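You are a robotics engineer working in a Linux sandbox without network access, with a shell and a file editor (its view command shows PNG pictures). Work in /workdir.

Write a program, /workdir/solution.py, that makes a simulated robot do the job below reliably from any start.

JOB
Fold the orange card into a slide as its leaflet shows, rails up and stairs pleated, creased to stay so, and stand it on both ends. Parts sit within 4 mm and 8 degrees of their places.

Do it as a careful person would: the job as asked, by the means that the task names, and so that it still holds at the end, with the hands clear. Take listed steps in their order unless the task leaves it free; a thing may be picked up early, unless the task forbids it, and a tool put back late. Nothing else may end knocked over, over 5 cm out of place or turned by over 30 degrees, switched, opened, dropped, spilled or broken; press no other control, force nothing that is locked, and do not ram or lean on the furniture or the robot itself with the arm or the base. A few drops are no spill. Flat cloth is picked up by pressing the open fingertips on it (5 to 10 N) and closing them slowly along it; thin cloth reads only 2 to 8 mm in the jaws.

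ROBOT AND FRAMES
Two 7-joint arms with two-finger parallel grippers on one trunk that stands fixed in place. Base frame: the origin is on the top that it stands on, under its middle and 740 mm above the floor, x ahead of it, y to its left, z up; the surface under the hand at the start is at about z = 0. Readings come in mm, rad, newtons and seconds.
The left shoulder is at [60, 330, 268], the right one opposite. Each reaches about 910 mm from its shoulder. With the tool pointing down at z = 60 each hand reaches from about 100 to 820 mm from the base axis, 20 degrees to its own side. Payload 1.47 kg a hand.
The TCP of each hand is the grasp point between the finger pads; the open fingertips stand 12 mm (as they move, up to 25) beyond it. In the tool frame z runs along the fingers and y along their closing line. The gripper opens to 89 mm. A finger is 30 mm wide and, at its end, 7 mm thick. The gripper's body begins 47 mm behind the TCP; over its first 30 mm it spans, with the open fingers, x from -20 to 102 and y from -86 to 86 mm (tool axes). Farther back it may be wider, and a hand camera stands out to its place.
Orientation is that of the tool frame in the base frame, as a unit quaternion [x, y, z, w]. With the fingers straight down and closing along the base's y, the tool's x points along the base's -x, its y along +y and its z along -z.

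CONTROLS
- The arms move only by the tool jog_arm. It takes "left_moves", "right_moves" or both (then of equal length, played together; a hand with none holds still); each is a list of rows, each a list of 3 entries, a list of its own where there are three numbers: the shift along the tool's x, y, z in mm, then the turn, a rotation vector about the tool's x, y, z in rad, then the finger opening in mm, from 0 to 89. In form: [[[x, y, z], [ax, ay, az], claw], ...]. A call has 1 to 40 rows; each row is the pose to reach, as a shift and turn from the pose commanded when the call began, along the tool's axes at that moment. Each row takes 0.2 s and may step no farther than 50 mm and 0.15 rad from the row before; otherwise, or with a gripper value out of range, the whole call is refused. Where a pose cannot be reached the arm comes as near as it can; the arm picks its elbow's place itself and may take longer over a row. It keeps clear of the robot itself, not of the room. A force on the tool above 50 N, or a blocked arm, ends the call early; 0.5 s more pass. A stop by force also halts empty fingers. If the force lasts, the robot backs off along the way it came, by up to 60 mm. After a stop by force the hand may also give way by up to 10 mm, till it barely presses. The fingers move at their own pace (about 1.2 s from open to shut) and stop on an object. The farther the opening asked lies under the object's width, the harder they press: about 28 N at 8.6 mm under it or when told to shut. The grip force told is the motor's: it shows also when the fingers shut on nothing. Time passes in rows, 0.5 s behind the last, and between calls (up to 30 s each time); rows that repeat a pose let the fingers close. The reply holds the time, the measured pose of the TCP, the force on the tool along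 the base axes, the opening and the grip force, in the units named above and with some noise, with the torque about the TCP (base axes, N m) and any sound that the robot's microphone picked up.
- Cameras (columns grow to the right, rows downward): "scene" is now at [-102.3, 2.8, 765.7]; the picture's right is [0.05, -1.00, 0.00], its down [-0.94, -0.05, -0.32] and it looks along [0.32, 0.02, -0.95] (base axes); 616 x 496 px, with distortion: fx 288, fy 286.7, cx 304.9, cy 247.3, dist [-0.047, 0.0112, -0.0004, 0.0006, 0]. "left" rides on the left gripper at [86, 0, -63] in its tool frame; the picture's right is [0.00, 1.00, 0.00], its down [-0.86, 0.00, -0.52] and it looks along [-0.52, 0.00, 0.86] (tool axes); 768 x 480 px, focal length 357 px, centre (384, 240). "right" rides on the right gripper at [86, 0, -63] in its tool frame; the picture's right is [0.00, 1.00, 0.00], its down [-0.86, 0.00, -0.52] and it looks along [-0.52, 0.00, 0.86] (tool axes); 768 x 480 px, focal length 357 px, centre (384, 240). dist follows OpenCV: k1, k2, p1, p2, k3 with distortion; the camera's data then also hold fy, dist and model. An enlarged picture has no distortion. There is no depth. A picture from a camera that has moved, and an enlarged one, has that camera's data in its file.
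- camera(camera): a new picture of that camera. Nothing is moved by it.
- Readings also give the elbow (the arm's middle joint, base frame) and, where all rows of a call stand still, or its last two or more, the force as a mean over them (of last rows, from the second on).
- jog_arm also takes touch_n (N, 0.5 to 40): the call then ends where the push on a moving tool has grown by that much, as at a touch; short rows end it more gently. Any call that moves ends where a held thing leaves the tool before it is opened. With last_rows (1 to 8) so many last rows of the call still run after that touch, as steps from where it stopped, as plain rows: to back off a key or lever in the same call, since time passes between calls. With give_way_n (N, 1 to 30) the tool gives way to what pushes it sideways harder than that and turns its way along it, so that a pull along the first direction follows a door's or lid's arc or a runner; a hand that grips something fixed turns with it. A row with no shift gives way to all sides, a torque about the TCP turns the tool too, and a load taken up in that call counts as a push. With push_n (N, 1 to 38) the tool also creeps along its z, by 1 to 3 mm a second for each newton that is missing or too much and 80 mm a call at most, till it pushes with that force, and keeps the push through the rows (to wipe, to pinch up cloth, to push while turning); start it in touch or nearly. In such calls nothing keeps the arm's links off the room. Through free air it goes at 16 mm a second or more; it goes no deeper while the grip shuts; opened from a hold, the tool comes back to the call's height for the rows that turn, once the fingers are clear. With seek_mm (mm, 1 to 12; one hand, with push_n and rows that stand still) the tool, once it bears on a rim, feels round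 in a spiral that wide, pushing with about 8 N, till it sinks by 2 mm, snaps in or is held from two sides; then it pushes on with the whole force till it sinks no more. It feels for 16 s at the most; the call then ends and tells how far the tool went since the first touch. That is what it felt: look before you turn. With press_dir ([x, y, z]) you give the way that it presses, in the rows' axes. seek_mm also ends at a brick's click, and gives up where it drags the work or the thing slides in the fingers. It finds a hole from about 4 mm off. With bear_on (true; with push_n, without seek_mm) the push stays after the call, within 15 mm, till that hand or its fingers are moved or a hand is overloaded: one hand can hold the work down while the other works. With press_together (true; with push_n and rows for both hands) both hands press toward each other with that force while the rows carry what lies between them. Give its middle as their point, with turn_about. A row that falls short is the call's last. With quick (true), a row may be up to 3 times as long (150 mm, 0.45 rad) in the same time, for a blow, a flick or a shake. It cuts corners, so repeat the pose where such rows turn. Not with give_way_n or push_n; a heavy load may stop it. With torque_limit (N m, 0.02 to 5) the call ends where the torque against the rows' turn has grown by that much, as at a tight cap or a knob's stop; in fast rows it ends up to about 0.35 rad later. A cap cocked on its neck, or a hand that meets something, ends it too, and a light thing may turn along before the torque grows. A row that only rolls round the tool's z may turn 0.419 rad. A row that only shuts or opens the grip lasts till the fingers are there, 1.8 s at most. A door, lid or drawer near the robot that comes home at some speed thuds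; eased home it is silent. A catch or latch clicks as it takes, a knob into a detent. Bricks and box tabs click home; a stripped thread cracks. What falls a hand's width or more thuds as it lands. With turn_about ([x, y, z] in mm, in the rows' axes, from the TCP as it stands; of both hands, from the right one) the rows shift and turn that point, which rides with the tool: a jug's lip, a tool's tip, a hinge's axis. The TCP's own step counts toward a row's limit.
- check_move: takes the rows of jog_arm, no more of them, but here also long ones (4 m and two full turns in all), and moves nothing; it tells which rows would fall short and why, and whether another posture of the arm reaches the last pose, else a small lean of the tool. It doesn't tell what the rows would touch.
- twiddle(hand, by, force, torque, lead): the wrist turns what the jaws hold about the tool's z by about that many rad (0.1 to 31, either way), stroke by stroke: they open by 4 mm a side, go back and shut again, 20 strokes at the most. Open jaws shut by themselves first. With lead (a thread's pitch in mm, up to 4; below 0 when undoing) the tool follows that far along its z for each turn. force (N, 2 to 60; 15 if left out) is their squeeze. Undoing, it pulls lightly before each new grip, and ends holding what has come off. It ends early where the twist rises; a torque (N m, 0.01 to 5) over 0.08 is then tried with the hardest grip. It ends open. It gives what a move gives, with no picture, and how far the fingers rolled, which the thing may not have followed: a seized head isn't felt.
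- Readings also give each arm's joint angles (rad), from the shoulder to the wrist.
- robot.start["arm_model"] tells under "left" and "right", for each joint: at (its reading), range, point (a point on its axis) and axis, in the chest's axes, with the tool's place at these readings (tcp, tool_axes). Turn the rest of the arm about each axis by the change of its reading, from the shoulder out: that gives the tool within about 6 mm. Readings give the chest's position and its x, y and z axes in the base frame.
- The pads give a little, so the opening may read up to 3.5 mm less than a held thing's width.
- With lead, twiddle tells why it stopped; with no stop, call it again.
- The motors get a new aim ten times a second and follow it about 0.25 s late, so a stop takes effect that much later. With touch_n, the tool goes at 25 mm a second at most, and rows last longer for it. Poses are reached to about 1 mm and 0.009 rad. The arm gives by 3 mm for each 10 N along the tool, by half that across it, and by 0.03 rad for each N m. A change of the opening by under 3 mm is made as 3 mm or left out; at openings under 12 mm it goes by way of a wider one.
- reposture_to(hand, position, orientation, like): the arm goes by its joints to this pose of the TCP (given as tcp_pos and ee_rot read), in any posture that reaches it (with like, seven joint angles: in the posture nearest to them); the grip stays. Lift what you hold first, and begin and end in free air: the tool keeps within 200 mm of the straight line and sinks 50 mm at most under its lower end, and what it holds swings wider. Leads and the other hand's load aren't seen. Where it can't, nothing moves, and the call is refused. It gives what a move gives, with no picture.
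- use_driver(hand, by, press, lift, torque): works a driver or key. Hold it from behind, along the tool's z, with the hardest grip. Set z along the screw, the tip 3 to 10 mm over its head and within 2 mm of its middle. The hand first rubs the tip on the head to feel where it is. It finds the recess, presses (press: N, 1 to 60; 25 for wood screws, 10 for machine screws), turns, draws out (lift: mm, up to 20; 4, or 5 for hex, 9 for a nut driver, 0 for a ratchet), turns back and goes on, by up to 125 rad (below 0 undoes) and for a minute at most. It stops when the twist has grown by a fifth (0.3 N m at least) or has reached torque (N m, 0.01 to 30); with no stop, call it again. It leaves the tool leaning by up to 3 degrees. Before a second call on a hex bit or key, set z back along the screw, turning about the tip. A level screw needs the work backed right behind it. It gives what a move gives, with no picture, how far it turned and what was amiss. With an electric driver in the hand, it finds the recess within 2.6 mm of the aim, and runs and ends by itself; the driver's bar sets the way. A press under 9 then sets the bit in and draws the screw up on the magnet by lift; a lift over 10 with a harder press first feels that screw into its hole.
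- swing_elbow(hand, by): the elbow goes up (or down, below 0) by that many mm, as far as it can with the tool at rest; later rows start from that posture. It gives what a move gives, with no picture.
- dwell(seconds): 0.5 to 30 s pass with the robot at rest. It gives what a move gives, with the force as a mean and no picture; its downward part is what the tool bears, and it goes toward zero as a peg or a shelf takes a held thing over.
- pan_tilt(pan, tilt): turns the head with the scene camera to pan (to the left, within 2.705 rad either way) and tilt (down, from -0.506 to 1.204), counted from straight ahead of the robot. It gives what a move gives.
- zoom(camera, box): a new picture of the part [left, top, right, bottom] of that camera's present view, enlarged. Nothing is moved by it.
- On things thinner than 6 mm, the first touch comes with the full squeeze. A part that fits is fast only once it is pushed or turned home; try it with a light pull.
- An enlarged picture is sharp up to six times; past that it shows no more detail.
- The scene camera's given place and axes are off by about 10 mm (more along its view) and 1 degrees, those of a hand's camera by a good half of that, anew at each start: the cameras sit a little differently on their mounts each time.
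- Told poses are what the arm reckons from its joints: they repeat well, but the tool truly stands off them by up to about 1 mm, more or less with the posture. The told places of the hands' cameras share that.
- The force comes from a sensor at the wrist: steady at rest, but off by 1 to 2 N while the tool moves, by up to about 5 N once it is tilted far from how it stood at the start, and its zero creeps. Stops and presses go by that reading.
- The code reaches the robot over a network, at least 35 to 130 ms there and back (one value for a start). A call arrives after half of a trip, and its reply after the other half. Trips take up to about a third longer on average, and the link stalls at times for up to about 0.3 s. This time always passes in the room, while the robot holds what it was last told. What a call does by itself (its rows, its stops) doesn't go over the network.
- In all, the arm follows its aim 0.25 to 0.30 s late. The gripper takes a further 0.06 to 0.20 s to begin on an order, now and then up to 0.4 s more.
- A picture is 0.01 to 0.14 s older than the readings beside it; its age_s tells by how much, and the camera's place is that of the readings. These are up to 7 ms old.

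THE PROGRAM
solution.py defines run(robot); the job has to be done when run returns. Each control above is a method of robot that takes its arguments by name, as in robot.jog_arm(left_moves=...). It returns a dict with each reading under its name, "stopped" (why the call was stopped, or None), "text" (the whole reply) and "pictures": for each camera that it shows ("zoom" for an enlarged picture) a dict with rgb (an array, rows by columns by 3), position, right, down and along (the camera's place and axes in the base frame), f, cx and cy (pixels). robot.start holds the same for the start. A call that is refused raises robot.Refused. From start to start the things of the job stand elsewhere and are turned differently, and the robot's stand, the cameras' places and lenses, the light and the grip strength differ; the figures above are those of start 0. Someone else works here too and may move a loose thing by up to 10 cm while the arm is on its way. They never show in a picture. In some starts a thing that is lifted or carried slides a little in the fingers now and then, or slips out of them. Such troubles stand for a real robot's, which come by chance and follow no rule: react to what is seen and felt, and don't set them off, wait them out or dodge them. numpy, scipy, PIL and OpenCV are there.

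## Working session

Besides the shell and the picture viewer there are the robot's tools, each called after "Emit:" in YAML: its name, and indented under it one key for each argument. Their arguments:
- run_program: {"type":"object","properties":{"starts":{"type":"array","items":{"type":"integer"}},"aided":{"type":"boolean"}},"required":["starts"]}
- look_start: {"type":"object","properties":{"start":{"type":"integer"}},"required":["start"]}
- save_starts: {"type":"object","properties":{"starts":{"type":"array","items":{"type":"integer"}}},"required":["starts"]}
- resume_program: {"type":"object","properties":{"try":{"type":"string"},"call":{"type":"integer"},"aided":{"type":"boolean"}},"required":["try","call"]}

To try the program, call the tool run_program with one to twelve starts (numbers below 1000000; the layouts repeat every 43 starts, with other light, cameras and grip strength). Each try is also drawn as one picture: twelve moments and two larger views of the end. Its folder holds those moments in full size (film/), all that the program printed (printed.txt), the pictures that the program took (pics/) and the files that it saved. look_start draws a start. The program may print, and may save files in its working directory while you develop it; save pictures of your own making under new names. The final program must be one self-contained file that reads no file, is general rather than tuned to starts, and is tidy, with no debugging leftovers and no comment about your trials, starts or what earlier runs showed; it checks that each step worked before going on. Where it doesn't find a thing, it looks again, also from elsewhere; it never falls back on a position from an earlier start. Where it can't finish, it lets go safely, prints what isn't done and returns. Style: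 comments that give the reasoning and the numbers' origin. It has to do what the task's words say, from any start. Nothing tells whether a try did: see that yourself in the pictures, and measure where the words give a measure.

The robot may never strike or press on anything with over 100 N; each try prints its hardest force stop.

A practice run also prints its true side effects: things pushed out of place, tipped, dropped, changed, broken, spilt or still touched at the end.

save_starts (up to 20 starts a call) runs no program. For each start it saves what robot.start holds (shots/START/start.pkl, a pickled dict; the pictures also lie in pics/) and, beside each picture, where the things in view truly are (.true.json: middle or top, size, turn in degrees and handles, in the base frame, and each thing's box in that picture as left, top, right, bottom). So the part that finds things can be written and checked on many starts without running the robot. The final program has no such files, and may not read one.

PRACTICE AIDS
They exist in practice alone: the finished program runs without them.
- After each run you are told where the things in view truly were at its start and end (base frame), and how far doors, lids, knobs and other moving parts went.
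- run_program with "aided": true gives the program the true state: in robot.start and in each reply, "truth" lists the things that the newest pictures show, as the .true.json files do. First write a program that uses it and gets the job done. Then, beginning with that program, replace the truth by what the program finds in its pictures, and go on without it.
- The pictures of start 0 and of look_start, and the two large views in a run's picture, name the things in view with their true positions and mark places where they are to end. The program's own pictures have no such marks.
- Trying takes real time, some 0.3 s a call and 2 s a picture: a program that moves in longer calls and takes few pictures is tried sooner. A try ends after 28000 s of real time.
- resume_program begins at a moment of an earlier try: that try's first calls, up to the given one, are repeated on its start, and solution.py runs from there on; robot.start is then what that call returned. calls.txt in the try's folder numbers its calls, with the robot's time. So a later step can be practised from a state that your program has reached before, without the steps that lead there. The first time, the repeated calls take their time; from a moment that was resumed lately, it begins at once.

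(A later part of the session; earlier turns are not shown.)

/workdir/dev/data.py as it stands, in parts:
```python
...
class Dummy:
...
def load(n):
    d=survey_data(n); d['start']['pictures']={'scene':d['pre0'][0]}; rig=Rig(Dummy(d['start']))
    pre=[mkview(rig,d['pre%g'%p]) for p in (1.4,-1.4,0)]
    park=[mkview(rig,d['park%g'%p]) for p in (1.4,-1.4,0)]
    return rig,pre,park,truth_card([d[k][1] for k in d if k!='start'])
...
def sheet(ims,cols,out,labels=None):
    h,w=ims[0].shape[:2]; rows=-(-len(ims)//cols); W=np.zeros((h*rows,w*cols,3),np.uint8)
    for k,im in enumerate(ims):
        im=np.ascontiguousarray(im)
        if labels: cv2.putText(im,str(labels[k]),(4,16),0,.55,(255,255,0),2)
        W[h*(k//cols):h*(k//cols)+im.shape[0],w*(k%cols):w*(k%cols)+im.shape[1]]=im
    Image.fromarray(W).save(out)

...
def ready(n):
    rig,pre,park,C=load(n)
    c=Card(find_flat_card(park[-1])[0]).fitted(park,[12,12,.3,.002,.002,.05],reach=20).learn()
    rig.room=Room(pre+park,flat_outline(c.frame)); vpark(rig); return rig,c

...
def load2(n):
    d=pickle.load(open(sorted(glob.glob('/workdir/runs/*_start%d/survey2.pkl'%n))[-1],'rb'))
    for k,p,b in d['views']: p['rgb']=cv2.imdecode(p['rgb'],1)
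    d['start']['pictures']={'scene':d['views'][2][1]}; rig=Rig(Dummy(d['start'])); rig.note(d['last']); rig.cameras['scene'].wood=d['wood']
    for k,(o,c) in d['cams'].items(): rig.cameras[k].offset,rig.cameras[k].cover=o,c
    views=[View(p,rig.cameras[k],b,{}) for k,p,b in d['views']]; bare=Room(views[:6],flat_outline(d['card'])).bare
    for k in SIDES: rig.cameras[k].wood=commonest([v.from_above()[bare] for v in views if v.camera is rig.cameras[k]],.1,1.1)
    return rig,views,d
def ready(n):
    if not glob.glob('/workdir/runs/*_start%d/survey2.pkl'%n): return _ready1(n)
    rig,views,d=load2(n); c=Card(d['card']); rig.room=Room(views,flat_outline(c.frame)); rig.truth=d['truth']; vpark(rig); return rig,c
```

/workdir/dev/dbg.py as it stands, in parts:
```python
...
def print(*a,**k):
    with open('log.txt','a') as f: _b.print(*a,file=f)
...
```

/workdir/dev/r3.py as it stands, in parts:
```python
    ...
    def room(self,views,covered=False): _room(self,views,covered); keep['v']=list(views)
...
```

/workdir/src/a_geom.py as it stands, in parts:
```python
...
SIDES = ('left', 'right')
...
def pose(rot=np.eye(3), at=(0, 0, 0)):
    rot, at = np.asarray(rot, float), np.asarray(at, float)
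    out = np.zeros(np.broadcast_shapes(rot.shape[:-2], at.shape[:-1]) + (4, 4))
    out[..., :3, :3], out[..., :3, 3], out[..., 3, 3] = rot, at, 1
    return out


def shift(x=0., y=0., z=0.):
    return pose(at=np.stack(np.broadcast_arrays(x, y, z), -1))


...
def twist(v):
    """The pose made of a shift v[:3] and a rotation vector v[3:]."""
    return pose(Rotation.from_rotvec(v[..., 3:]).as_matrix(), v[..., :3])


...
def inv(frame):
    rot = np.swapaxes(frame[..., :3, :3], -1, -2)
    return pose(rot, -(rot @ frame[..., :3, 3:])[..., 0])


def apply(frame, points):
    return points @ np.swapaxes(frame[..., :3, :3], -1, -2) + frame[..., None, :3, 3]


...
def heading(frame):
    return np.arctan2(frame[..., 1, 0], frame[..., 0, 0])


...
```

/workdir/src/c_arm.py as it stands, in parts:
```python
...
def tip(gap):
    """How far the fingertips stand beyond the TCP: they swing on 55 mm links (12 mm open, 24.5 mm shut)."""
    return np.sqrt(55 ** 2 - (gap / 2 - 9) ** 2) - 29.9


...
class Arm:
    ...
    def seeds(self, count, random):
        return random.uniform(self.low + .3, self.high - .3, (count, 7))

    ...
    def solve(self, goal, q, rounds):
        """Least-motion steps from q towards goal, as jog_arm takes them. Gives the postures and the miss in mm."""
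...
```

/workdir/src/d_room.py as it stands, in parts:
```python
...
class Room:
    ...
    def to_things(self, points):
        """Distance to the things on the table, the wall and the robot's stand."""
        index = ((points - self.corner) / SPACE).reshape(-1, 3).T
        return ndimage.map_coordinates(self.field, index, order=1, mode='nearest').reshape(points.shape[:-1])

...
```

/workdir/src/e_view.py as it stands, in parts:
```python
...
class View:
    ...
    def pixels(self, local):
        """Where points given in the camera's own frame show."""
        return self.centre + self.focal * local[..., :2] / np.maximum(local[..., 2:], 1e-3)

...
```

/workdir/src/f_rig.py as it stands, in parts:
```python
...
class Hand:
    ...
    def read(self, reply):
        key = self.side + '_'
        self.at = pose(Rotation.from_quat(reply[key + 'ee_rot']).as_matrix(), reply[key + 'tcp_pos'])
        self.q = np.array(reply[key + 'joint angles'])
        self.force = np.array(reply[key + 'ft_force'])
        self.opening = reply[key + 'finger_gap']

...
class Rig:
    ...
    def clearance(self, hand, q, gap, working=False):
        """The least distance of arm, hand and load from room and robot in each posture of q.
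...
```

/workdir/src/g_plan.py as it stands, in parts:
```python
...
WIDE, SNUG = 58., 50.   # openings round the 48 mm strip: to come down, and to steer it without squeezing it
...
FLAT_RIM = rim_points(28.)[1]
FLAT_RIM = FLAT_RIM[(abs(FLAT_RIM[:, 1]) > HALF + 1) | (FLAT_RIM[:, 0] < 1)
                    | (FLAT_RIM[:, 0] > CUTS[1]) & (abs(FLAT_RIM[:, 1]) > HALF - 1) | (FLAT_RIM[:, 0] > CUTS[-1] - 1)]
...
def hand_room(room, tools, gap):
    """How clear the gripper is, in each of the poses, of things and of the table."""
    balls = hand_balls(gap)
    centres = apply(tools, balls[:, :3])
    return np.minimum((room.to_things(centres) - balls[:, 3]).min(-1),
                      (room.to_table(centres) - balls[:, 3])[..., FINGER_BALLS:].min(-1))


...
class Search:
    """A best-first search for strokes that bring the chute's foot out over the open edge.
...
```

```bash
cd /workdir; cat src/h_fetch.py src/j_stand.py
```

```text
# ------------------------------------------------------------------------------------ fetching the card

FOUND = .7              # a fit holds if so much of the card's visible outline is where it should be


def lying(mm):
    """How far off a card on the table may be, if its middle is known to so many mm."""
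    return np.array([mm, mm, .3, .002, .002, mm / 200])


def shifted(a, b):
    """The farthest that an end of the card lies apart in two frames."""
    ends = np.outer([0, CUTS[-1]], X)
    return np.linalg.norm(apply(a, ends) - apply(b, ends), axis=-1).max()


def look_around(rig):
    views = []
    for pan in (1.4, -1.4, 0.):
        rig.note(rig.robot.pan_tilt(pan=pan, tilt=1.2))
        views.append(rig.view('scene'))
    return views


def locate(rig, views):
    """Searches the whole table for the flat card."""
    for view in views[::-1]:
        frame, score = find_flat_card(view)
        card = Card(frame).fitted(views, lying(12), reach=20)
        if score > .4 and card.match > FOUND:
            rig.card = card.learn()
            return
    raise Trouble('the flat card is not to be seen')


def relocate(rig):
    for hand in rig.hands:
        rig.park(hand)
    views = look_around(rig)
    locate(rig, views)
    return views


def still_there(rig, camera, mm):
    """Looks whether the card lies within so many mm of where it is believed to, and refines its place."""
    card = rig.card.fitted([rig.view(camera)], lying(mm / 2), reach=mm)
    if card.match < FOUND or shifted(card.frame, rig.card.frame) > 2 * mm:
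        return False
    rig.card = card
    return True


def study(rig, hand):
    """Looks at the card from three sides with a hand's camera, which tells the card's place apart from the camera's
    error, and gives the views. The head watches that nobody moves the card meanwhile; if so, there are none."""
    middle = (rig.card.frame @ shift(STRADDLE))[:3, 3]
    inland = np.arctan2(*-rig.room.outward[1::-1])
    views, taken = [rig.view('scene')], []
    for angle, far in itertools.product(hand.sign * np.array([.2, 1, -.6, 1.8, -1.4, 2.6, -2.2]), (230, 130)):
        spot = on_table(*middle[:2], inland + angle) @ fingers_at(X * far + Z * (HOVER + 20), -Z, X, 89)
        if len(taken) < 3 and angle not in taken and rig.postures(hand, [spot], 89):
            rig.reach(hand, [spot], 89)
            views.append(rig.view(hand.side))
            taken.append(angle)
    rig.park(hand)
    views.append(rig.view('scene'))
    # Each camera has its own colour cast.
    rig.cameras[hand.side].wood = commonest([view.from_above()[rig.room.bare] for view in views[1:-1]], .1, 1.1)
    before, after = (rig.card.fitted([view], lying(5)) for view in (views[0], views[-1]))
    card = rig.card.fitted(views, lying(8), reach=20)
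    if min(card.match, after.match) < FOUND or shifted(before.frame, after.frame) > 3:
        return []
    rig.card = card.learn()
    return views[1:-1]


def survey(rig):
    """Maps the table and finds the card: first roughly, so as to move the arms out of the head's view, then again, and
    last with the hands' cameras. They see what the arms hide from the head, and how far the leaflet leans back."""
    for hand in rig.hands:
        if hand.at[2, 3] < HOVER:
            rig.go(hand, at_height(hand.aim, HOVER + 20))
    views = look_around(rig)
    rig.room = Room(views)
    views += relocate(rig)
    rig.room = Room(views, flat_outline(rig.card.frame))
    for hand in rig.hands:
        for _ in range(3):
            if close := study(rig, hand):
                break
            relocate(rig)
        else:
            raise Trouble('the card does not lie still')
        views += close
    rig.room = Room(views, flat_outline(rig.card.frame))


def shove(rig, stroke):
    """Comes down astride the card and takes it through the stroke. Tells whether the card is in sight afterwards."""
    hand = stroke.hand
    rig.park(rig.other(hand))
    rig.reach(hand, stroke.way(), WIDE, stroke.posture)
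    # Someone may move the card while the arm is on its way, so the last look is from just above it.
    for height in (ABOVE, 25):
        rig.go(hand, stroke.landing(height, rig.card.frame))
        if not still_there(rig, hand.side, 10):
            rig.go(hand, stroke.landing(ABOVE))
            return False
    frame = rig.card.frame
    rig.go(hand, stroke.landing(5, frame), mm=8)
    if not rig.play(hand, route([hand.aim, stroke.landing(-4, frame)], mm=1), touch_n=2):
        rig.go(hand, stroke.landing(ABOVE))
        raise Trouble('the fingers did not feel the table')
    # The fingers must stay within the card's thickness of the table, so they slide on it with a light push.
    level = shift(z=hand.at[2, 3] - stroke.landing(0, frame)[2, 3] + tip(SNUG) - tip(WIDE))
    rig.play(hand, [level @ frame @ astride(max(stroke.place, LANDING), stroke.facing)] * 3, SNUG)
    way = [hand.aim, level @ frame @ astride(stroke.place, stroke.facing), *(level @ stroke.tools()[1:])]
    stopped = rig.play(hand, route(way, mm=6, rad=.03), push_n=3)
    rig.settle()
    rig.play(hand, [shift(z=1) @ hand.aim] * 2, WIDE)
    rig.go(hand, shift(z=ABOVE) @ hand.aim)
    rig.card = Card(at_height(hand.aim @ inv(astride(stroke.place, stroke.facing)), THICK / 2))
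    return not stopped and still_there(rig, hand.side, 20)


def take(rig, hand, facing):
    """Pinches the chute's foot where it juts over the edge, and lifts the card."""
    rig.park(rig.other(hand))
    rig.reach(hand, pinch_way(rig.card.frame, facing), JAWS)
    if not still_there(rig, 'scene', 6) or overhang(rig.room, rig.card.frame) < OVERHANG / 3:
        return False
    before, pinch, lifted = pinch_way(rig.card.frame, facing)
    rig.go(hand, before)
    stopped = rig.play(hand, route([before, pinch], mm=5), touch_n=4)
    if not stopped and rig.pinch(hand):
        rig.card = Card(inv(foot_pinch(facing)), holder=hand)
        rig.go(hand, lifted, mm=10)
        return True
    rig.grip(hand, JAWS)
    rig.go(hand, before, mm=10)
    return False


def fetch(rig):
    """Shoves the card to the table's open edge and takes it there."""
    survey(rig)
    for _ in range(12):
        frame = rig.card.frame
        pinch = overhang(rig.room, frame) > OVERHANG / 2 and choose_pinch(rig, frame)
        if pinch:
            if take(rig, *pinch[1:]):
                return
            seen = False
        else:
            strokes = Search(rig, frame).strokes()
            if not strokes:
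                raise Trouble('there is no way to shove the card to the edge')
            stroke = strokes[0]
            seen = shove(rig, stroke)
        if not seen:
            relocate(rig)
    raise Trouble('the card does not get to the edge')


# --------------------------------------------------------------------------------------- standing it up

CLEAR = 32.                                             # the opening with which the fingers draw off the platform
FEET = [0, 6], np.outer([0, CUTS[-1]], X)[:, None]      # the two ends: their panels and their places on the flat card


def feet_of(panels):
    return apply(panels[FEET[0]], FEET[1])[:, 0]


def standing(folds):
    """The platform's frame when the slide stands along x with the middle between its ends at the origin."""
    feet = feet_of(panel_frames(folds, PLATFORM))
    span = feet[1] - feet[0]
    return turn(Y, np.arctan2(span[2], span[0])) @ shift(*-feet.mean(0))


def under_weight(folds):
    """The folds once the slide bears its own weight: by its statics that opens the platform by 2.5 degrees, and the
    risers lose what hanging had added to them."""
    return np.maximum(folds + 2.5 * (np.arange(8) == 0), -83)


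def setting_way(tool):
    back = tool @ shift(z=-70)
    return [shift(z=120) @ tool, tool, back, shift(z=120) @ back]


def setting_postures(rig, hand):
    """Postures from which the hand can stand the slide well inside the table and away from everything, as
    (worth, posture), best first."""
    card, room = rig.card, rig.room
    spots = rig.random.uniform([-500, -700, -np.pi], [700, 700, np.pi], (20000, 3))
    frames = on_table(*spots.T) @ standing(under_weight(card.folds))
    tools = frames @ side_pinch(PLATFORM_MIDDLE, hand.sign)
    outline = apply(frames, card_balls(card.folds, PLATFORM)[:, :3])
    wrist = (tools @ shift(z=-270))[:, :3, 3]
    far = np.linalg.norm(wrist - hand.arm.points[1], axis=-1)
    space = np.min([room.to_things(outline).min(-1), -room.beyond_edge(outline).max(-1) - 40, room.to_things(wrist) - 40,
                    hand_room(room, tools, CLEAR) + 30, far - 250, 680 - far], 0)
    good = np.resize(np.flatnonzero(space > 2 * MARGIN), 2400)
    ways = np.array(setting_way(tools[good]))
    q, miss = hand.arm.solve(ways[0], hand.arm.seeds(len(good), rig.random), 30)
    q, good, ways = q[miss < .5], good[miss < .5], ways[:, miss < .5]
    worth = rig.worth(hand, q, route(ways, 40), CLEAR) + np.minimum(space[good], 80) / 2 - 2 * abs(q - hand.q).sum(-1)
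    return [(worth[i], q[i]) for i in np.argsort(-worth)[:12] if worth[i] > -np.inf]


def pass_to_setter(rig, stairs):
    """Leaves the slide with the hand that can better stand it, pinched in the middle of the platform: a carried card
    creeps in the fingers by about 1 mm a metre, and they must not get on to a crease."""
    stairs.hand_over(PLATFORM_MIDDLE)
    holder, folder = (max([worth for worth, _ in setting_postures(rig, hand)], default=-np.inf)
                      for hand in (stairs.holder, stairs.folder))
    if folder > holder + 10:
        stairs.hand_over(PLATFORM_MIDDLE)
    rig.park(stairs.folder)


def stand(rig):
    """Sets the slide down. A crease that opens does not close again, so the slide is carried level and must neither be
    pressed nor drop: the fingers loosen when its ends touch, and the lower one then lets it sink on to them."""
    hand = rig.card.holder
    rig.travel(hand, [q for _, q in setting_postures(rig, hand)], level=True)
    spot = hand.aim @ rig.card.frame
    card = inspect(rig, [rig.view(hand.side)], 2., 2. * (np.arange(8) < 6))
    frame = standing(under_weight(card.folds))
    above, tool, back, away = setting_way(on_table(*(spot @ inv(frame))[:2, 3], heading(spot)) @ frame @ inv(card.frame))
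    rig.go(hand, above, shift(z=25) @ tool, mm=15)
    rig.go(hand, tool, mm=1.5)
    rig.grip(hand, 6)
    rig.play(hand, route([tool, shift(z=-2) @ tool], mm=.5))
    rig.grip(hand, CLEAR)
    rig.card = Card(tool @ card.frame, under_weight(card.folds), PLATFORM)
    rig.go(hand, back, mm=6)
    card = rig.card.fitted([rig.view(hand.side)], [3, 3, 3, .03, .03, .03], np.where(np.arange(8) < 6, 4., 0), reach=15)
    rig.go(hand, away)
    rig.card = card
    rig.park(hand)
    panels = card.panels()
    if card.match < FOUND or abs(feet_of(panels)[:, 2]).max() > 6 or abs(panels[PLATFORM][2, 1]) > .1:
        raise Trouble('the slide does not stand on both ends')
```

```bash
cd /workdir; cat src/i_fold.py; cat dev/dbg.py dev/r1.py dev/tr.py dev/log.sh dev/mk2.sh
```

```text
# ---------------------------------------------------------------------------------------------- folding
# A crease bent to q degrees and held there springs back to 0.6 (q - 10) + 6; it settles with a time constant of 4 s.
# Towards the printed face it goes as far as the fingers allow; the other way the card stops it at 140, which leaves 84.

HOLD = 12.
DEEP = 14.              # how deep the strip is pinched from its side
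PLATFORM_GRIP = 176.5   # 1.5 mm clear of the platform's crease, which leaves 12.5 mm for folding the top riser
PLATFORM_MIDDLE = 182.
RAIL_GRIP = 40.         # close to the holding fingers, so that the card cannot twist between them
STOP = 5.               # the holding fingers sit so far off the middle; their edge then stops a rail at 148 degrees
# For each fold of the stairs: how far past the crease the fingers begin, and the stairs' folds that the hand goes
# through; the last of them is held. Finished creases are soft, so for the last two the pleats above are first
# gathered, which makes them firm. None leaves a fold as it is.
PLEATS = {1: (16, [(-141,)]),
          2: (19, [(None, 154)]),
          3: (16, [(None, None, -143)]),
          4: (19, [(-120, 120, -125, 0), (-140, 130, -100, 0), (-140, 130, -100, 149)]),
          5: (15, [(-130, 130, -130, 130, 0), (-140, 125, -140, 125, 0), (-140, 125, -140, 125, -147)])}
EASED = np.array([-48., -88., 93., -88., 93., -88., 66., 66.])      # a little short of where the folds spring back to
# Where the card is folded, for the left hand as first hand: x, y, heading, z, and the roll towards the other hand.
# A search on the arms' model found these to leave both arms the most room; the later ones serve where a wall is near.
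CHUTE_STAGES = [(330, -110, -.8, 530, .9), (370, 240, -.45, 530, .9), (230, 40, -.45, 600, .9), (230, 140, -.45, 530, .9)]
STAIRS_STAGES = [(240, 120, 0, 540, 0), (180, -100, 0, 540, 0), (240, 120, .45, 480, 0)]
# A fold is taken as made between these angles.
LEAST = np.array([36., 78., 81., 78., 81., 78., 84., 84.])


def side_pinch(x, side, depth=DEEP, height=0., gap=THICK):
    """The tool in the flat card's frame, coming from one side, its tips so deep inside the strip's edge."""
    return fingers_at(np.array([x, side * (HALF - depth), height]), -side * Y, X, gap)


def with_folds(folds, changes):
    return np.array([changes.get(i) if changes.get(i) is not None else fold for i, fold in enumerate(folds)])


def swing(base, anchor, panel, grip, stages):
    """The poses of a hand that grips a panel while the folds go through the stages, 5 degrees a step."""
    poses = []
    for a, b in zip(stages, stages[1:]):
        count = int(np.ceil(max(abs(b - a).max(), abs((b - a).sum()), 1) / 5))
        poses += [base @ panel_frames(folds, anchor)[panel] @ grip for folds in np.linspace(a, b, count + 1)[1:]]
    return poses


def inspect(rig, views, mm=3., bend=4.):
    """Fits the held card to the views. Between the pads it can only have slid and turned in its own plane."""
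    card = rig.card.fitted(views, [mm, mm, .5, .01, .01, mm / 100], bend, reach=4 * mm)
    if not rig.holds(card.holder) or card.match < FOUND:
        raise Trouble('the card is not as it should be in the hand')
    rig.card = card
    return card


def is_made(card, fold):
    return card.folds[fold] * np.sign(LEAFLET[fold]) >= LEAST[fold]


def best_stage(rig, first, stages, ways):
    """Of the stages, mirrored as need be, the one at which both hands can best go their ways."""
    def worth(stage):
        return min(max([w for w, _ in rig.postures(hand, way, JAWS, seeds=80)], default=-np.inf) for hand, way in ways(stage))

    stages = [on_table(x, first.sign * y, first.sign * yaw, z) @ turn(X, -first.sign * roll) for x, y, yaw, z, roll in stages]
    return max(stages, key=lambda stage: worth(stage) - 5 * (stage is not stages[0]))


class Chute:
    """The work done while the first hand holds the chute's foot: it rolls the card about its length to offer it to the
    second hand, which comes from the side."""

    def __init__(self, rig):
        self.rig, self.holder = rig, rig.card.holder
        self.helper, self.side = rig.other(self.holder), -self.holder.sign
        self.facing, self.angle = np.sign(rig.card.frame[0, 1]), np.pi / 2
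        self.stage = best_stage(rig, self.holder, CHUTE_STAGES, self.ways)
        for (hand, way), gap in zip(self.ways(self.stage), (0, JAWS)):
            rig.reach(hand, way, gap)
        # Views from three rolls of either hand tell the card's seat apart from the camera's error.
        views = [self.view(look, tilt) for look, tilt in ((-np.pi / 2, .6), (-np.pi / 2, 0), (0, -.6), (np.pi / 2, 0))]
        inspect(rig, views, 5., .5).learn()

    def ways(self, stage):
        """All that the two hands are going to do there, in outline."""
        self.stage, grip, holding = stage, foot_pinch(self.facing), []
        for rail, angles in ((-self.side, (.5, .75, 1)), (self.side, (.75, .5, .25, 0))):
            holding += [self.rolled(np.pi * a) @ grip for a in angles]
            bent = with_folds(FLAT, {RAIL_FOLD[rail]: 120})
            holding += swing(self.rolled(np.pi * angles[-1]), RAIL_FOLD[rail] + 1, CHUTE, grip, [FLAT, bent, FLAT])[3::4]
        helping = [self.look_from(np.pi * a) for a in (-.5, 0, .5, 0)] + [stage @ side_pinch(RAIL_GRIP, self.side)]
        helping += swing(stage, CHUTE, PLATFORM, side_pinch(PLATFORM_GRIP, self.side), [FLAT, 2 * LEAFLET])[::4]
        return (self.holder, holding + [holding[-1] @ shift(z=-70)]), (self.helper, helping)

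    def rolled(self, angle):
        """The card with its printed face up at 0, towards the helper at a quarter turn and down at half a turn."""
        return self.stage @ turn(X, -self.side * angle)

    def roll_to(self, angle):
        seat = inv(self.rig.card.frame)
        self.rig.go(self.holder, *[self.rolled(a) @ seat for a in np.linspace(self.angle, angle, 4)[1:]])
        self.angle = angle

    def look_from(self, angle):
        return self.rolled(np.pi / 2) @ shift(120) @ turn(Z, angle) @ fingers_at(X * 15 + Z * 115, -Z, X)

    def view(self, angle=np.pi / 2, tilt=0.):
        self.rig.go(self.helper, self.look_from(angle))
        self.roll_to(np.pi / 2 + tilt)
        return self.rig.view(self.helper.side)

    def offer(self, rail):
        """Rolls the card till that rail is the helper's, and gives the card's frame."""
        self.roll_to(0 if rail == self.side else np.pi)
        return self.rig.card.panels()[CHUTE]

    def start_rail(self, rail):
        """The helper pinches the rail and the holder rolls the chute about the crease, as far as the finger between
        them allows. That breaks the crease, which is too stiff for a mere push."""
        rig, holder, helper, fold = self.rig, self.holder, self.helper, RAIL_FOLD[rail]
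        frame = self.offer(rail)
        away, pinch = (frame @ side_pinch(RAIL_GRIP, rail, depth) for depth in (-70, -7))
        rig.go(helper, away, gap=JAWS)
        rig.go(helper, pinch, mm=12)
        if not rig.pinch(helper):
            rig.go(helper, away, gap=JAWS)
            raise Trouble('the fingers missed the rail')
        grip = shift(y=-rail * STOP) @ foot_pinch(self.facing)
        rig.grip(holder, 8)
        rig.go(holder, frame @ grip, mm=3)
        rig.card = Card(inv(grip), rig.card.folds, CHUTE, holder)
        if not rig.pinch(holder):
            raise Trouble('the fingers missed the chute')
        flat, bent, eased = (with_folds(rig.card.folds, {fold: angle}) for angle in (0, 118, EASED[fold]))
        rig.follow(holder, swing(frame, fold + 1, CHUTE, grip, [flat, bent]))
        rig.wait(HOLD / 2)
        rig.follow(holder, swing(frame, fold + 1, CHUTE, grip, [bent, eased]))
        rig.card.folds = eased
        rig.grip(helper, 12)
        rig.go(helper, away, mm=12)
        rig.follow(holder, swing(frame, fold + 1, CHUTE, grip, [eased, flat]))

    def crease_rail(self, rail):
        """The helper's upper finger pushes the rail over while the lower one passes under the chute; then they
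        squeeze the rail down on the holder's finger."""
        rig, helper, gap = self.rig, self.helper, 15.5
        frame = self.offer(rail)
        # The upper pad runs 9 mm over the chute, so that the rail's edge cannot slip under it and jam.
        away, near, over, level = (frame @ side_pinch(RAIL_GRIP, rail, depth, height - gap / 2, gap)
                                   for depth, height in ((-70, 9), (-12, 9), (13, 9), (13, 11)))
        rig.go(helper, away, gap=gap)
        rig.go(helper, near, mm=12)
        rig.follow(helper, route([near, over], mm=2))
        rig.play(helper, [level] * 3, 5)
        rig.wait(HOLD)
        rig.grip(helper, 44)
        rig.go(helper, away, mm=12)
        rig.card.folds[RAIL_FOLD[rail]] = 89.

    def raise_rails(self):
        for rail in (-self.side, self.side):
            fold = RAIL_FOLD[rail]
            self.start_rail(rail)
            for _ in range(3):
                self.crease_rail(rail)
                # A rail's slant shows best against the background, from half sideways.
                views = [self.view(tilt=.8 * rail * self.side * way) for way in (-1, 1)]
                if is_made(inspect(self.rig, views, bend=self.loose_folds()), fold):
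                    break
            else:
                raise Trouble('a rail does not stay up')

    def loose_folds(self):
        return np.where(abs(self.rig.card.folds) > 20, 8., .5)

    def bend_platform(self):
        """The helper pinches the platform, bends it down and keeps the card."""
        rig, holder, helper = self.rig, self.holder, self.helper
        frame, grip = self.offer(self.side), side_pinch(PLATFORM_GRIP, self.side)
        away = frame @ side_pinch(PLATFORM_GRIP, self.side, -70)
        rig.go(helper, away, gap=JAWS)
        rig.go(helper, frame @ grip, mm=12)
        if not rig.pinch(helper):
            rig.go(helper, away, gap=JAWS)
            raise Trouble('the fingers missed the platform')
        flat, bent, eased = (with_folds(rig.card.folds, {0: angle}) for angle in (0, -79, EASED[0]))
        rig.follow(helper, swing(frame, CHUTE, PLATFORM, grip, [flat, bent]))
        rig.wait(HOLD)
        rig.follow(helper, swing(frame, CHUTE, PLATFORM, grip, [bent, eased]))
        rig.card = Card(inv(grip), with_folds(flat, {0: EASED[0]}), PLATFORM, helper)
        rig.grip(holder, 12)
        rig.go(holder, holder.aim @ shift(z=-70), mm=10)


class Stairs:
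    """The work done while the second hand holds the platform level; the first one faces it and pleats."""

    def __init__(self, rig):
        self.rig, self.holder = rig, rig.card.holder
        self.folder, self.side = rig.other(self.holder), -self.holder.sign
        rig.park(self.folder)
        ways = self.ways(best_stage(rig, self.folder, STAIRS_STAGES, self.ways))
        for (hand, way), gap in zip(ways, (0, 14)):
            rig.reach(hand, way, gap)
        self.look(5.)

    def ways(self, stage):
        """The folder needs a posture that serves for all five folds, which roll it by 250 degrees."""
        pleating = []
        for fold in PLEATS:
            before, _, folding, _, after = self.moves(stage, fold, with_folds(EASED, dict.fromkeys(range(fold, 6), 0)))
            pleating += [before, *folding[::6], folding[-1], after]
        return (self.holder, [stage @ inv(self.rig.card.frame)]), (self.folder, pleating)

    def look(self, mm=2.):
        card = self.rig.card
        return inspect(self.rig, [self.rig.view(self.holder.side)], mm, np.where(abs(card.folds) > 20, 6., 1.) * (np.arange(8) < 6))

    def moves(self, base, fold, folds):
        """The folder's poses for one fold: before the card, pinching it, folding, easing, and before it again."""
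        past, stages = PLEATS[fold]
        grip = side_pinch(CUTS[fold + 1] + past + 15, self.side)
        stages = [with_folds(folds, dict(enumerate(stage, 1))) for stage in stages]
        eased = np.where((np.arange(8) <= fold) & (stages[-1] != folds), EASED, folds)
        start, back = base @ panel_frames(folds, PLATFORM)[fold + 1] @ grip, shift(z=-45)
        easing = swing(base, PLATFORM, fold + 1, grip, [stages[-1], eased])
        return [start @ back, start, swing(base, PLATFORM, fold + 1, grip, [folds] + stages), easing, easing[-1] @ back]

    def pleat(self, fold):
        rig, folder, card = self.rig, self.folder, self.rig.card
        before, pinch, folding, easing, after = self.moves(card.panels()[PLATFORM], fold, card.folds)
        rig.go(folder, before, gap=14)
        rig.go(folder, pinch, mm=12)
        if not rig.pinch(folder):
            rig.go(folder, before, gap=14)
            return
        rig.follow(folder, folding)
        rig.wait(HOLD)
        rig.follow(folder, easing)
        rig.grip(folder, 14)
        rig.go(folder, after, mm=10)
        card.folds[fold] = 88. if LEAFLET[fold] > 0 else -84.

    def pleat_all(self):
        for fold in PLEATS:
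            for _ in range(3):
                self.pleat(fold)
                if is_made(self.look(), fold):
                    break
            else:
                raise Trouble(f'the {FOLD_NAMES[fold]} does not stay folded')

    def hand_over(self, x):
        """The folder pinches the platform at x and becomes the holder."""
        rig, folder, holder = self.rig, self.folder, self.holder
        grip = side_pinch(x, self.side)
        pinch = rig.card.panels()[PLATFORM] @ grip
        rig.go(folder, pinch @ shift(z=-45), gap=14)
        rig.go(folder, pinch, mm=12)
        if not rig.pinch(folder):
            rig.go(folder, pinch @ shift(z=-45), gap=14)
            raise Trouble('the fingers missed the platform')
        rig.card = Card(inv(grip), rig.card.folds, PLATFORM, folder)
        self.holder, self.folder, self.side = folder, holder, -self.side
        rig.grip(holder, 14)
        rig.go(holder, holder.aim @ shift(z=-45), mm=10)
        self.look(1.)



# ---- development wrappers
import builtins as _b
def print(*a,**k):
    with open('log.txt','a') as f: _b.print(*a,file=f)
import time as _time, pickle as _pickle
np.set_printoptions(precision=1, suppress=True, linewidth=200)
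_NAMES=['platform','top riser','upper tread','middle riser','lower tread','bottom riser','far rail','near rail']
_T={'n':0,'last':None,'truth':{}}
_note=Rig.note
def _note2(self,reply):
    _T['last']=reply
    t=reply.get('truth')
    for th in ((t['things'] if isinstance(t,dict) else t) or []): _T['truth'][th['name'].replace('orange card slide ','')]=th
    r=_note(self,reply)
    if r and 'as much as was asked' not in r: print('   stopped:',r[:160])
    tx=reply.get('text') or ''
    if 'short' in tx or 'reach' in tx: print('   text:',tx.split('time_s')[0][:300].replace('\n',' '))
    return r
Rig.note=_note2
_view=Rig.view
def _view2(self,name):
    cam=self.robot.camera
    def spy(**k):
        r=cam(**k); t=r.get('truth')
        for th in ((t['things'] if isinstance(t,dict) else t) or []): _T['truth'][th['name'].replace('orange card slide ','')]=th
        return r
    class R:
        def __getattr__(s,a): return spy if a=='camera' else getattr(real,a)
    real=self.robot; self.robot=R()
    try: return _view(self,name)
    finally: self.robot=real
Rig.view=_view2
def _overlay(view,card):
    im=view.rgb.astype(np.uint8).copy()
    P=inv(view.frame)@view.hands.get(card.holder,np.eye(4))@card.frame@panel_frames(card.folds,card.anchor)
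    panel,place,normal=outline_points(view,P)
    if len(panel):
        for p in view.pixels(apply(P[panel],place[:,None])[:,0]): cv2.circle(im,tuple(np.int32(np.round(p)).tolist()),1,(0,255,0),-1)
    return im
_fitted=Card.fitted
def _fitted2(self,views,*a,**k):
    c=_fitted(self,views,*a,**k); _T['n']+=1; t=_T['truth']; err=''
    P=views[-1].hands.get(c.holder,np.eye(4))@c.frame@panel_frames(c.folds,c.anchor)
    if 'orange card slide' in t: err='chute err %s'%(apply(P[0],np.array([[80.,0,0]]))[0]-t['orange card slide']['centre'])
    if 'bottom riser' in t: err+=' end err %s'%(apply(P[6],np.array([[330.,0,0]]))[0]-t['bottom riser']['centre'])
    step=inv(self.frame)@c.frame
    print(' fit%d t%.0f n%d match %.2f moved %s %s %s'%(_T['n'],_T['last']['time_s'],len(views),c.match,step[:3,3],np.degrees(rotvec(step)),err))
    if abs(c.folds).max()>10: print('     folds',c.folds,'true',[t.get(n,{}).get('now') for n in _NAMES] if t else '')
    keep=[(cam,cam.offset) for cam,_,_ in getattr(c,'mounts',[])]
    for cam,off,_ in getattr(c,'mounts',[]): cam.offset=off
    cv2.imwrite('fit%02d.jpg'%_T['n'],_overlay(views[-1],c)[...,::-1])
    for cam,off in keep: cam.offset=off
    return c
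Card.fitted=_fitted2
class _Count:
    def __init__(s,robot,n=0): s.real=robot; _T['calls']=n
    def __getattr__(s,a):
        f=getattr(s.real,a)
        if a in ('start','Refused'): return f
        def g(*x,**k):
            try: r=f(*x,**k)
            except s.real.Refused as e: print("   refused",a,str(e)[:150]); raise
            _T["calls"]+=1; return r
        return g
class _P(_pickle.Pickler):
    def persistent_id(s,o):
        if isinstance(o,type) and globals().get(o.__name__) is o and o.__module__==Rig.__module__: return ('c',o.__name__)
        if isinstance(o,_Count): return ('r',)
        if isinstance(o,np.ndarray) and o.nbytes>1e6:
            import os; f=os.path.abspath('big%x_%d.npy'%(id(o),o.size))
            if not os.path.exists(f): np.save(f,o.astype(np.float16) if o.dtype==np.float32 else o)
            return ('b',f)
def _restore(robot,path):
    n=int(path.split('ck')[-1][:-4]); r=_Count(robot,n)
    class U(_pickle.Unpickler):
        def persistent_load(s,p):
            if p[0]=='b': x=np.load(p[1]); return x.astype(np.float32) if x.dtype==np.float16 else x
            return globals()[p[1]] if p[0]=='c' else r
    _T['last']=robot.start
    return U(open('/workdir/runs/'+path,'rb')).load()
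def _log(f,name):
    def g(*a,**k):
        if _T.get('ck') and 'plan' not in name: _P(open('ck%d.pkl'%_T['calls'],'wb')).dump(a)
        t=_time.process_time(); print('>',name,[getattr(x,'side',x) for x in a[1:] if not isinstance(x,(np.ndarray,list,Stroke))],'t%.0f'%_T['last']['time_s'],'call',_T.get('calls')); r=f(*a,**k)
        if isinstance(r,Stroke): print('   stroke',r.hand.side,r.facing,round(r.place),r.tools()[0][:2,3],r.tools()[-1][:2,3],'cpu %.0f'%(_time.process_time()-t))
        return r
    return g
for _n in ['study','shove','take','relocate','stand','survey']:
    if _n in globals(): globals()[_n]=_log(globals()[_n],_n)
for _c,_ms in ((Chute,['__init__','start_rail','crease_rail','bend_platform']),(Stairs,['__init__','pleat','hand_over'])):
    for _m in _ms: setattr(_c,_m,_log(getattr(_c,_m),_m))

def _guard(f):
    def g(robot):
        import traceback
        try: f(robot)
        except Exception as e:
            print(''.join(l for l in traceback.format_exc().splitlines(True) if '~~' not in l and '^^' not in l and 'r=f(*a' not in l and ', in g' not in l)[-900:]); _b.print('FAILED',repr(e)[:200])
    return g
def _trace(rig,cam,every=4,pics=False):
    """splits follow() into pieces and prints the true folds"""
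    def follow(hand,poses):
        for i in range(0,len(poses),every):
            p=poses[i:i+every]; rig.play(hand,p+p[-1:]); r=rig.robot.camera(camera=cam); t={th['name'].replace('orange card slide ','') :th for th in (r['truth']['things'] if isinstance(r['truth'],dict) else r['truth'])}
            print('   ',i+len(p),[t.get(n,{}).get('now') for n in _NAMES],'gaps',[h.opening for h in rig.hands],'F',hand.force,'M',_T['last'][hand.side+'_ft_torque'],'off %.1f %.3f'%apart(hand.at,hand.aim))
    rig.follow=follow

def _peek(rig,cam):
    """prints the true folds at each hold"""
    old=rig.wait
    def wait(s):
        old(s)
        if s>2:
            r=rig.robot.camera(camera=cam() if callable(cam) else cam); t={th['name'].replace('orange card slide ','') :th for th in (r['truth']['things'] if isinstance(r['truth'],dict) else r['truth'])}
            print('    held',[t.get(n,{}).get('now') for n in _NAMES],'gaps',[h.opening for h in rig.hands],'F',[h.force for h in rig.hands])
    return wait

_strokes=Search.strokes
def _strokes2(self):
    t=_time.process_time(); r=_strokes(self)
    print('  plan cpu %.0f'%(_time.process_time()-t))
    for k in r:
        a,b=k.frames[0],k.frames[-1]
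        print('   stroke',k.hand.side,k.facing,round(k.place),'n',len(k.frames),'from',a[:2,3],'%.0f'%np.degrees(heading(a)),'to',b[:2,3],'%.0f'%np.degrees(heading(b)),'over %.0f'%overhang(self.room,b))
    return r
Search.strokes=_strokes2
@_guard
def run(robot):
    _T['ck']=1; rig=Rig(_Count(robot))
    fetch(rig)
    chute=Chute(rig); print([h.q for h in rig.hands],chute.stage[:3,3])
    chute.raise_rails(); chute.bend_platform()
    st=Stairs(rig); print([h.q for h in rig.hands]); st.pleat_all()
    pass_to_setter(rig,st); stand(rig); print('DONE',_T['last']['time_s'])
def _tr(rig,cam,tag):
    r=rig.robot.camera(camera=cam); t={th['name'].replace('orange card slide ','') :th for th in (r['truth']['things'] if isinstance(r['truth'],dict) else r['truth'])}
    h=rig.card.holder or rig.hands[1]
    loc=lambda n: apply(inv(h.at@rig.card.frame) if rig.card.holder else np.eye(4),np.array([t[n]['centre']],float))[0] if n in t else None
    print(tag,'t%.0f'%_T['last']['time_s'],[t.get(n,{}).get('now') for n in _NAMES[:6]],'plat',loc('platform'),'tr',loc('top riser'),'br',loc('bottom riser'),'tcp',h.at[:3,3],h.opening)
    return r
#!/bin/bash
# dev/log.sh [lines] [run]
d=${2:-$(ls -d /workdir/runs/* | tail -1)}; echo $d; cut -c1-170 $d/log.txt | tail -${1:-40}
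#!/bin/bash
cd /workdir; cat src/[a-z]_*.py "$@" > solution.py; python3 -m py_compile solution.py && echo built $(wc -l < solution.py)
```

```bash
cd /workdir; cat dev/data.py dev/t_plan.py; ls runs | tail -22; ls runs/056_start15 | head -40; cat runs/056_start15/log.txt | cut -c1-170 | tail -12
```

```text
import sys,glob,pickle,time,json,os
sys.path.insert(0,'/workdir')
import numpy as np
from PIL import Image
_src=''.join(open(f).read() for f in sorted(glob.glob('/workdir/src/[a-z]_*.py')))
open('/tmp/sol_%d.py'%os.getpid(),'w').write(_src)
exec(compile(_src,'/tmp/sol_%d.py'%os.getpid(),'exec'))
np.set_printoptions(precision=2,suppress=True,linewidth=170)
LAY=[n for n in range(32) if n!=5]
class Dummy:
    class Refused(Exception): pass
    def __init__(s,start): s.start=start
def survey_data(n):
    return pickle.load(open(glob.glob('/workdir/runs/03[2-5]_start%d/survey.pkl'%n)[0],'rb'))
def truth_card(truths,z=.9):
    """flat card's frame from truth lists"""
    mids={'orange card slide':(80,0),'platform':(182,0),'top riser':(218,0),'upper tread':(246,0),'middle riser':(274,0),'lower tread':(302,0),'bottom riser':(330,0)}
    U=[];P=[];yaw=None
    for t in truths:
        for th in (t['things'] if isinstance(t,dict) else t or []):
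            k=th['name'].replace('orange card slide ','')
            if k in mids:
                U.append(mids[k][0]); P.append(th['centre'][:2])
                if 'yaw' in th and k=='orange card slide': yaw=np.radians(th['yaw'])
    if not U: return None
    U=np.array(U,float);P=np.array(P)
    if np.ptp(U)>150: d=np.polyfit(U,P,1)[0]; yaw=np.arctan2(d[1],d[0])
    if yaw is None: return None
    o=(P-np.outer(U,[np.cos(yaw),np.sin(yaw)])).mean(0)
    return on_table(*o,yaw,z)
def mkview(rig,entry,name='scene'):
    pic,truth,read=entry
    for h in rig.hands: h.read(read); h.aim=h.at
    return View(pic,rig.cameras[name],np.vstack([STAND_BALLS]+[h.balls() for h in rig.hands]),{h:h.at for h in rig.hands})
def load(n):
    d=survey_data(n); d['start']['pictures']={'scene':d['pre0'][0]}; rig=Rig(Dummy(d['start']))
    pre=[mkview(rig,d['pre%g'%p]) for p in (1.4,-1.4,0)]
    park=[mkview(rig,d['park%g'%p]) for p in (1.4,-1.4,0)]
    return rig,pre,park,truth_card([d[k][1] for k in d if k!='start'])
def mapimg(room,cards=(),pts=(),box=(-450,750,-700,700),scale=1):
    im=np.zeros(GRID.shape[:2]+(3,),np.uint8); im[room.bare]=(200,170,120); im[~room.bare]=(60,60,60); im[room.beyond_edge(GRID)>0]=(120,140,170)
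    im[room.to_things(GRID+[0,0,30])<.5]=(20,20,20); im[(room.to_things(GRID+[0,0,90])<.5)&(room.to_things(GRID+[0,0,30])>=.5)]=(110,110,110)
    for f,c in cards: im[flat_outline(f)]=c
    for p,c in pts:
        i,j=np.int32(cell_of(np.array(p))); im[i-1:i+2,j-1:j+2]=c
    a=np.int32(cell_of(np.array([box[0],box[2]])));b=np.int32(cell_of(np.array([box[1],box[3]])))
    return np.ascontiguousarray(im[a[0]:b[0],a[1]:b[1]][::-1,::-1])
def sheet(ims,cols,out,labels=None):
    h,w=ims[0].shape[:2]; rows=-(-len(ims)//cols); W=np.zeros((h*rows,w*cols,3),np.uint8)
    for k,im in enumerate(ims):
        im=np.ascontiguousarray(im)
        if labels: cv2.putText(im,str(labels[k]),(4,16),0,.55,(255,255,0),2)
        W[h*(k//cols):h*(k//cols)+im.shape[0],w*(k%cols):w*(k%cols)+im.shape[1]]=im
    Image.fromarray(W).save(out)

def overlay(view,card,box=None,k=1):
    im=cv2.resize(view.rgb.astype(np.uint8),None,fx=k,fy=k,interpolation=cv2.INTER_CUBIC)
    P=inv(view.frame)@view.hands.get(card.holder,np.eye(4))@card.frame@panel_frames(card.folds,card.anchor)
    panel,place,normal=outline_points(view,P)
    if len(panel):
        for p in view.pixels(apply(P[panel],place[:,None])[:,0]): cv2.circle(im,tuple(np.int32(np.round(k*(p+.5)-.5)).tolist()),1,(0,255,0),-1)
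    return im if box is None else im[int(box[1]*k):int(box[3]*k),int(box[0]*k):int(box[2]*k)]

def ready(n):
    rig,pre,park,C=load(n)
    c=Card(find_flat_card(park[-1])[0]).fitted(park,[12,12,.3,.002,.002,.05],reach=20).learn()
    rig.room=Room(pre+park,flat_outline(c.frame)); vpark(rig); return rig,c

def vpark(rig):
    def travel(hand,goals,level=False): hand.q=goals[0]; hand.at=hand.aim=hand.arm.tool(hand.q)
    rig.travel=travel
    for h in rig.hands: rig.park(h)
    del rig.travel
_ready1=ready
def load2(n):
    d=pickle.load(open(sorted(glob.glob('/workdir/runs/*_start%d/survey2.pkl'%n))[-1],'rb'))
    for k,p,b in d['views']: p['rgb']=cv2.imdecode(p['rgb'],1)
    d['start']['pictures']={'scene':d['views'][2][1]}; rig=Rig(Dummy(d['start'])); rig.note(d['last']); rig.cameras['scene'].wood=d['wood']
    for k,(o,c) in d['cams'].items(): rig.cameras[k].offset,rig.cameras[k].cover=o,c
    views=[View(p,rig.cameras[k],b,{}) for k,p,b in d['views']]; bare=Room(views[:6],flat_outline(d['card'])).bare
    for k in SIDES: rig.cameras[k].wood=commonest([v.from_above()[bare] for v in views if v.camera is rig.cameras[k]],.1,1.1)
    return rig,views,d
def ready(n):
    if not glob.glob('/workdir/runs/*_start%d/survey2.pkl'%n): return _ready1(n)
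    rig,views,d=load2(n); c=Card(d['card']); rig.room=Room(views,flat_outline(c.frame)); rig.truth=d['truth']; vpark(rig); return rig,c
exec(open('/workdir/dev/data.py').read())
ims=[]; L=[int(a) for a in sys.argv[2:]] or LAY
for n in L:
    rig,c=ready(n); t=time.time(); F=c.frame; cards=[(F,(255,120,0))]; pts=[]; txt=''
    t1=time.time()
    S=Search(rig,F).strokes(); t2=time.time()
    for s in S:
        F=s.frames[-1]; cards.append((F,(255,255,0) if s is S[-1] else (0,255,0))); W=np.array(s.way()); pts+=[(p,(255,0,0) if s.hand.sign>0 else (0,0,255)) for p in W[:,:3,3]]
        txt+=' %s%+d u%.0f n%d h%.0f c%.0f p%.0f;'%(s.hand.side[0],s.facing,s.place,len(s.frames),hand_room(rig.room,W,SNUG).min(),rig.room.to_things(apply(s.frames,FLAT_RIM)).min(),max([-99]+[w for w,_ in rig.postures(s.hand,s.way(),SNUG,100,s.posture)]))
    if S: p=choose_pinch(rig,F); txt+=' pinch %s'%(p and (round(p[0]),p[1].side,p[2]),)
    print(n,txt[:150],'t %.0f %.0f'%(t1-t,t2-t1),flush=True)
    ims.append(mapimg(rig.room,cards,pts,box=(-250,650,-520,520)))
sheet(ims,6,sys.argv[1],L)
049_start24
049_start30
049_start31
049_start4
050_start0
050_start1
050_start2
050_start3
051_start2
052_start2
053_start2
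054_start2
055_start2
056_start14
056_start15
056_start16
056_start24
056_start30
056_start4
056_start6
056_start9
057_start9
big7f36ff588390_6300000.npy
big7f36ff58ac10_6300000.npy
calls.txt
ck0.pkl
ck23.pkl
ck41.pkl
ck8.pkl
film
film.png
fit01.jpg
fit02.jpg
fit03.jpg
fit04.jpg
fit05.jpg
fit06.jpg
fit07.jpg
log.txt
pics
printed.txt
solution.py
 fit5 t83 n1 match 0.99 moved [ 0.1 -0.1  0. ] [0. 0. 0.] chute err [ 0.1 -0.8 -0.1] end err [-0.5 -1.2 -0.4]
 fit6 t83 n1 match 0.99 moved [ 0.2 -0.1  0. ] [0. 0. 0.] chute err [ 0.1 -0.7 -0.1] end err [-0.4 -1.2 -0.4]
 fit7 t83 n5 match 1.00 moved [ 1.2 -0.1 -0. ] [-0.  -0.   0.1] chute err [ 0.5  0.3 -0.1] end err [-0.5  0.  -0.4]
  plan cpu 0
Traceback (most recent call last):
  File "solution.py", line 1645, in run
    fetch(rig)
  File "solution.py", line 1155, in fetch
    raise Trouble('there is no way to shove the card to the edge')
<run_path>.Trouble: there is no way to shove the card to the edge
```

View /workdir/shots/15/pics/000_scene.png

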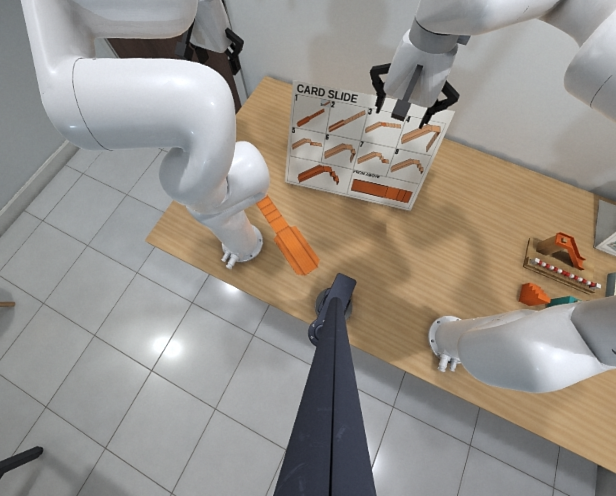

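```bash
cd /workdir; cat > dev/ck.py <<'E'
exec(open('/workdir/dev/data.py').read())
def ck(path):
    class U(pickle.Unpickler):
        def persistent_load(s,p):
            if p[0]=='b':
                x=np.load(os.path.join('/workdir/runs',os.path.dirname(path),os.path.basename(p[1])) if not os.path.exists(p[1]) else p[1]); return x.astype(np.float32) if x.dtype==np.float16 else x
            return globals()[p[1]] if p[0]=='c' else Dummy(None)
    return U(open('/workdir/runs/'+path,'rb')).load()
E
cat > /tmp/a.py <<'E'
exec(open('/workdir/dev/ck.py').read())
rig,c=ready(15); F=c.frame; print(F[:3,3],np.degrees(heading(F)),rig.room.outward,rig.room.edge,[h.q for h in rig.hands])
S=Search(rig,F); st=np.repeat(S.start,len(S.modes)); st['mode']=np.arange(len(st))
tools=st['frame']@S.tools
print('card',S.room.to_things(apply(F,FLAT_RIM)).min(),S.least)
for m,t in zip(S.modes,tools):
    h=m[0]
    q,miss=h.arm.solve(shift(z=50)@t,h.arm.seeds(100,rig.random),30); q=q[miss<1]
    cl=rig.clearance(h,q,WIDE,True)
    print(h.side,m[1:],t[:2,3],'hand %.0f'%hand_room(S.room,t,WIDE),len(q),'best %.0f'%cl.max(initial=-99))
E
OMP_NUM_THREADS=1 python3 /tmp/a.py
```

```text
[69.68 99.76  0.9 ] 59.330619257113156 [-1.  0.  0.] 72.00000000000004 [array([-2.6 ,  0.15,  2.16,  1.55,  0.  ,  1.6 ,  2.49]), array([-2.6 ,  0.15,  2.16,  1.55,  0.  ,  1.6 , -2.29])]
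card 9.699646 6.0
left (1, 171.0) [156.91 246.84] hand 5 15 best 5
left (1, 210.0) [176.8  280.39] hand 4 17 best 4
left (1, 245.0) [194.66 310.49] hand -15 24 best -15
left (1, 280.0) [212.51 340.6 ] hand -29 18 best -29
left (1, 310.0) [227.81 366.4 ] hand -29 31 best -29
left (1, 335.0) [240.56 387.9 ] hand -29 45 best -24
left (-1, 171.0) [156.91 246.84] hand 5 19 best 5
left (-1, 210.0) [176.8  280.39] hand 4 14 best 4
left (-1, 245.0) [194.66 310.49] hand 14 13 best 14
left (-1, 280.0) [212.51 340.6 ] hand -10 24 best -10
left (-1, 310.0) [227.81 366.4 ] hand -26 28 best -26
left (-1, 335.0) [240.56 387.9 ] hand -26 35 best -26
right (1, 171.0) [156.91 246.84] hand 5 41 best 5
right (1, 210.0) [176.8  280.39] hand 4 41 best 4
right (1, 245.0) [194.66 310.49] hand -15 44 best -15
right (1, 280.0) [212.51 340.6 ] hand -29 45 best -29
right (1, 310.0) [227.81 366.4 ] hand -29 44 best -29
right (1, 335.0) [240.56 387.9 ] hand -29 0 best -99
right (-1, 171.0) [156.91 246.84] hand 5 30 best 5
right (-1, 210.0) [176.8  280.39] hand 4 36 best 4
right (-1, 245.0) [194.66 310.49] hand 14 32 best 14
right (-1, 280.0) [212.51 340.6 ] hand -10 37 best -10
right (-1, 310.0) [227.81 366.4 ] hand -26 22 best -26
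right (-1, 335.0) [240.56 387.9 ] hand -26 0 best -99
```

```bash
cd /workdir; cat > /tmp/a.py <<'E'
exec(open('/workdir/dev/ck.py').read())
ims=[]
for n in (24,2,31):
    rig,views,d=load2(n)
    for k in SIDES:
        V=[v for v in views if v.camera is rig.cameras[k]]
        im=np.max([v.rgb for v in V],0).astype(np.uint8); v=V[0]
        told=pose(np.c_[[0,1,0],[-.86,0,-.52],[-.52,0,.86]],[86,0,-63])
        P=np.array([[x,y,tip(88.8)] for x in (-16,16) for y in (-44.4,44.4)])
        px=v.pixels(apply(inv(told@twist(v.camera.offset)),P))
        im=np.ascontiguousarray(im)
        for p in px: cv2.circle(im,tuple(np.int32(p).tolist()),2,(255,0,0),-1)
        print(n,k,px.round(0).tolist(),v.camera.offset)
        ims.append(im[200:,120:648])
sheet(ims,2,'/tmp/o.png')
E
OMP_NUM_THREADS=1 python3 /tmp/a.py
```

```text
24 left [[222.0, 448.0], [524.0, 449.0], [191.0, 376.0], [550.0, 377.0]] [  4.26 -12.4   12.51   0.    -0.01   0.  ]
24 right [[248.0, 383.0], [516.0, 382.0], [225.0, 309.0], [537.0, 308.0]] [ 1.04  2.32 -0.85  0.01 -0.    0.  ]
2 left [[231.0, 395.0], [505.0, 394.0], [206.0, 321.0], [526.0, 320.0]] [ 4.57 -0.55  1.64  0.01  0.   -0.  ]
2 right [[240.0, 380.0], [483.0, 379.0], [219.0, 314.0], [497.0, 313.0]] [  8.26  -2.29 -12.91   0.    -0.     0.  ]
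31 left [[259.0, 377.0], [520.0, 378.0], [238.0, 306.0], [541.0, 306.0]] [-0.1   1.64 -3.77  0.   -0.01  0.  ]
31 right [[260.0, 392.0], [518.0, 391.0], [240.0, 323.0], [538.0, 322.0]] [-1.69 -3.27 -5.42  0.    0.    0.01]
```

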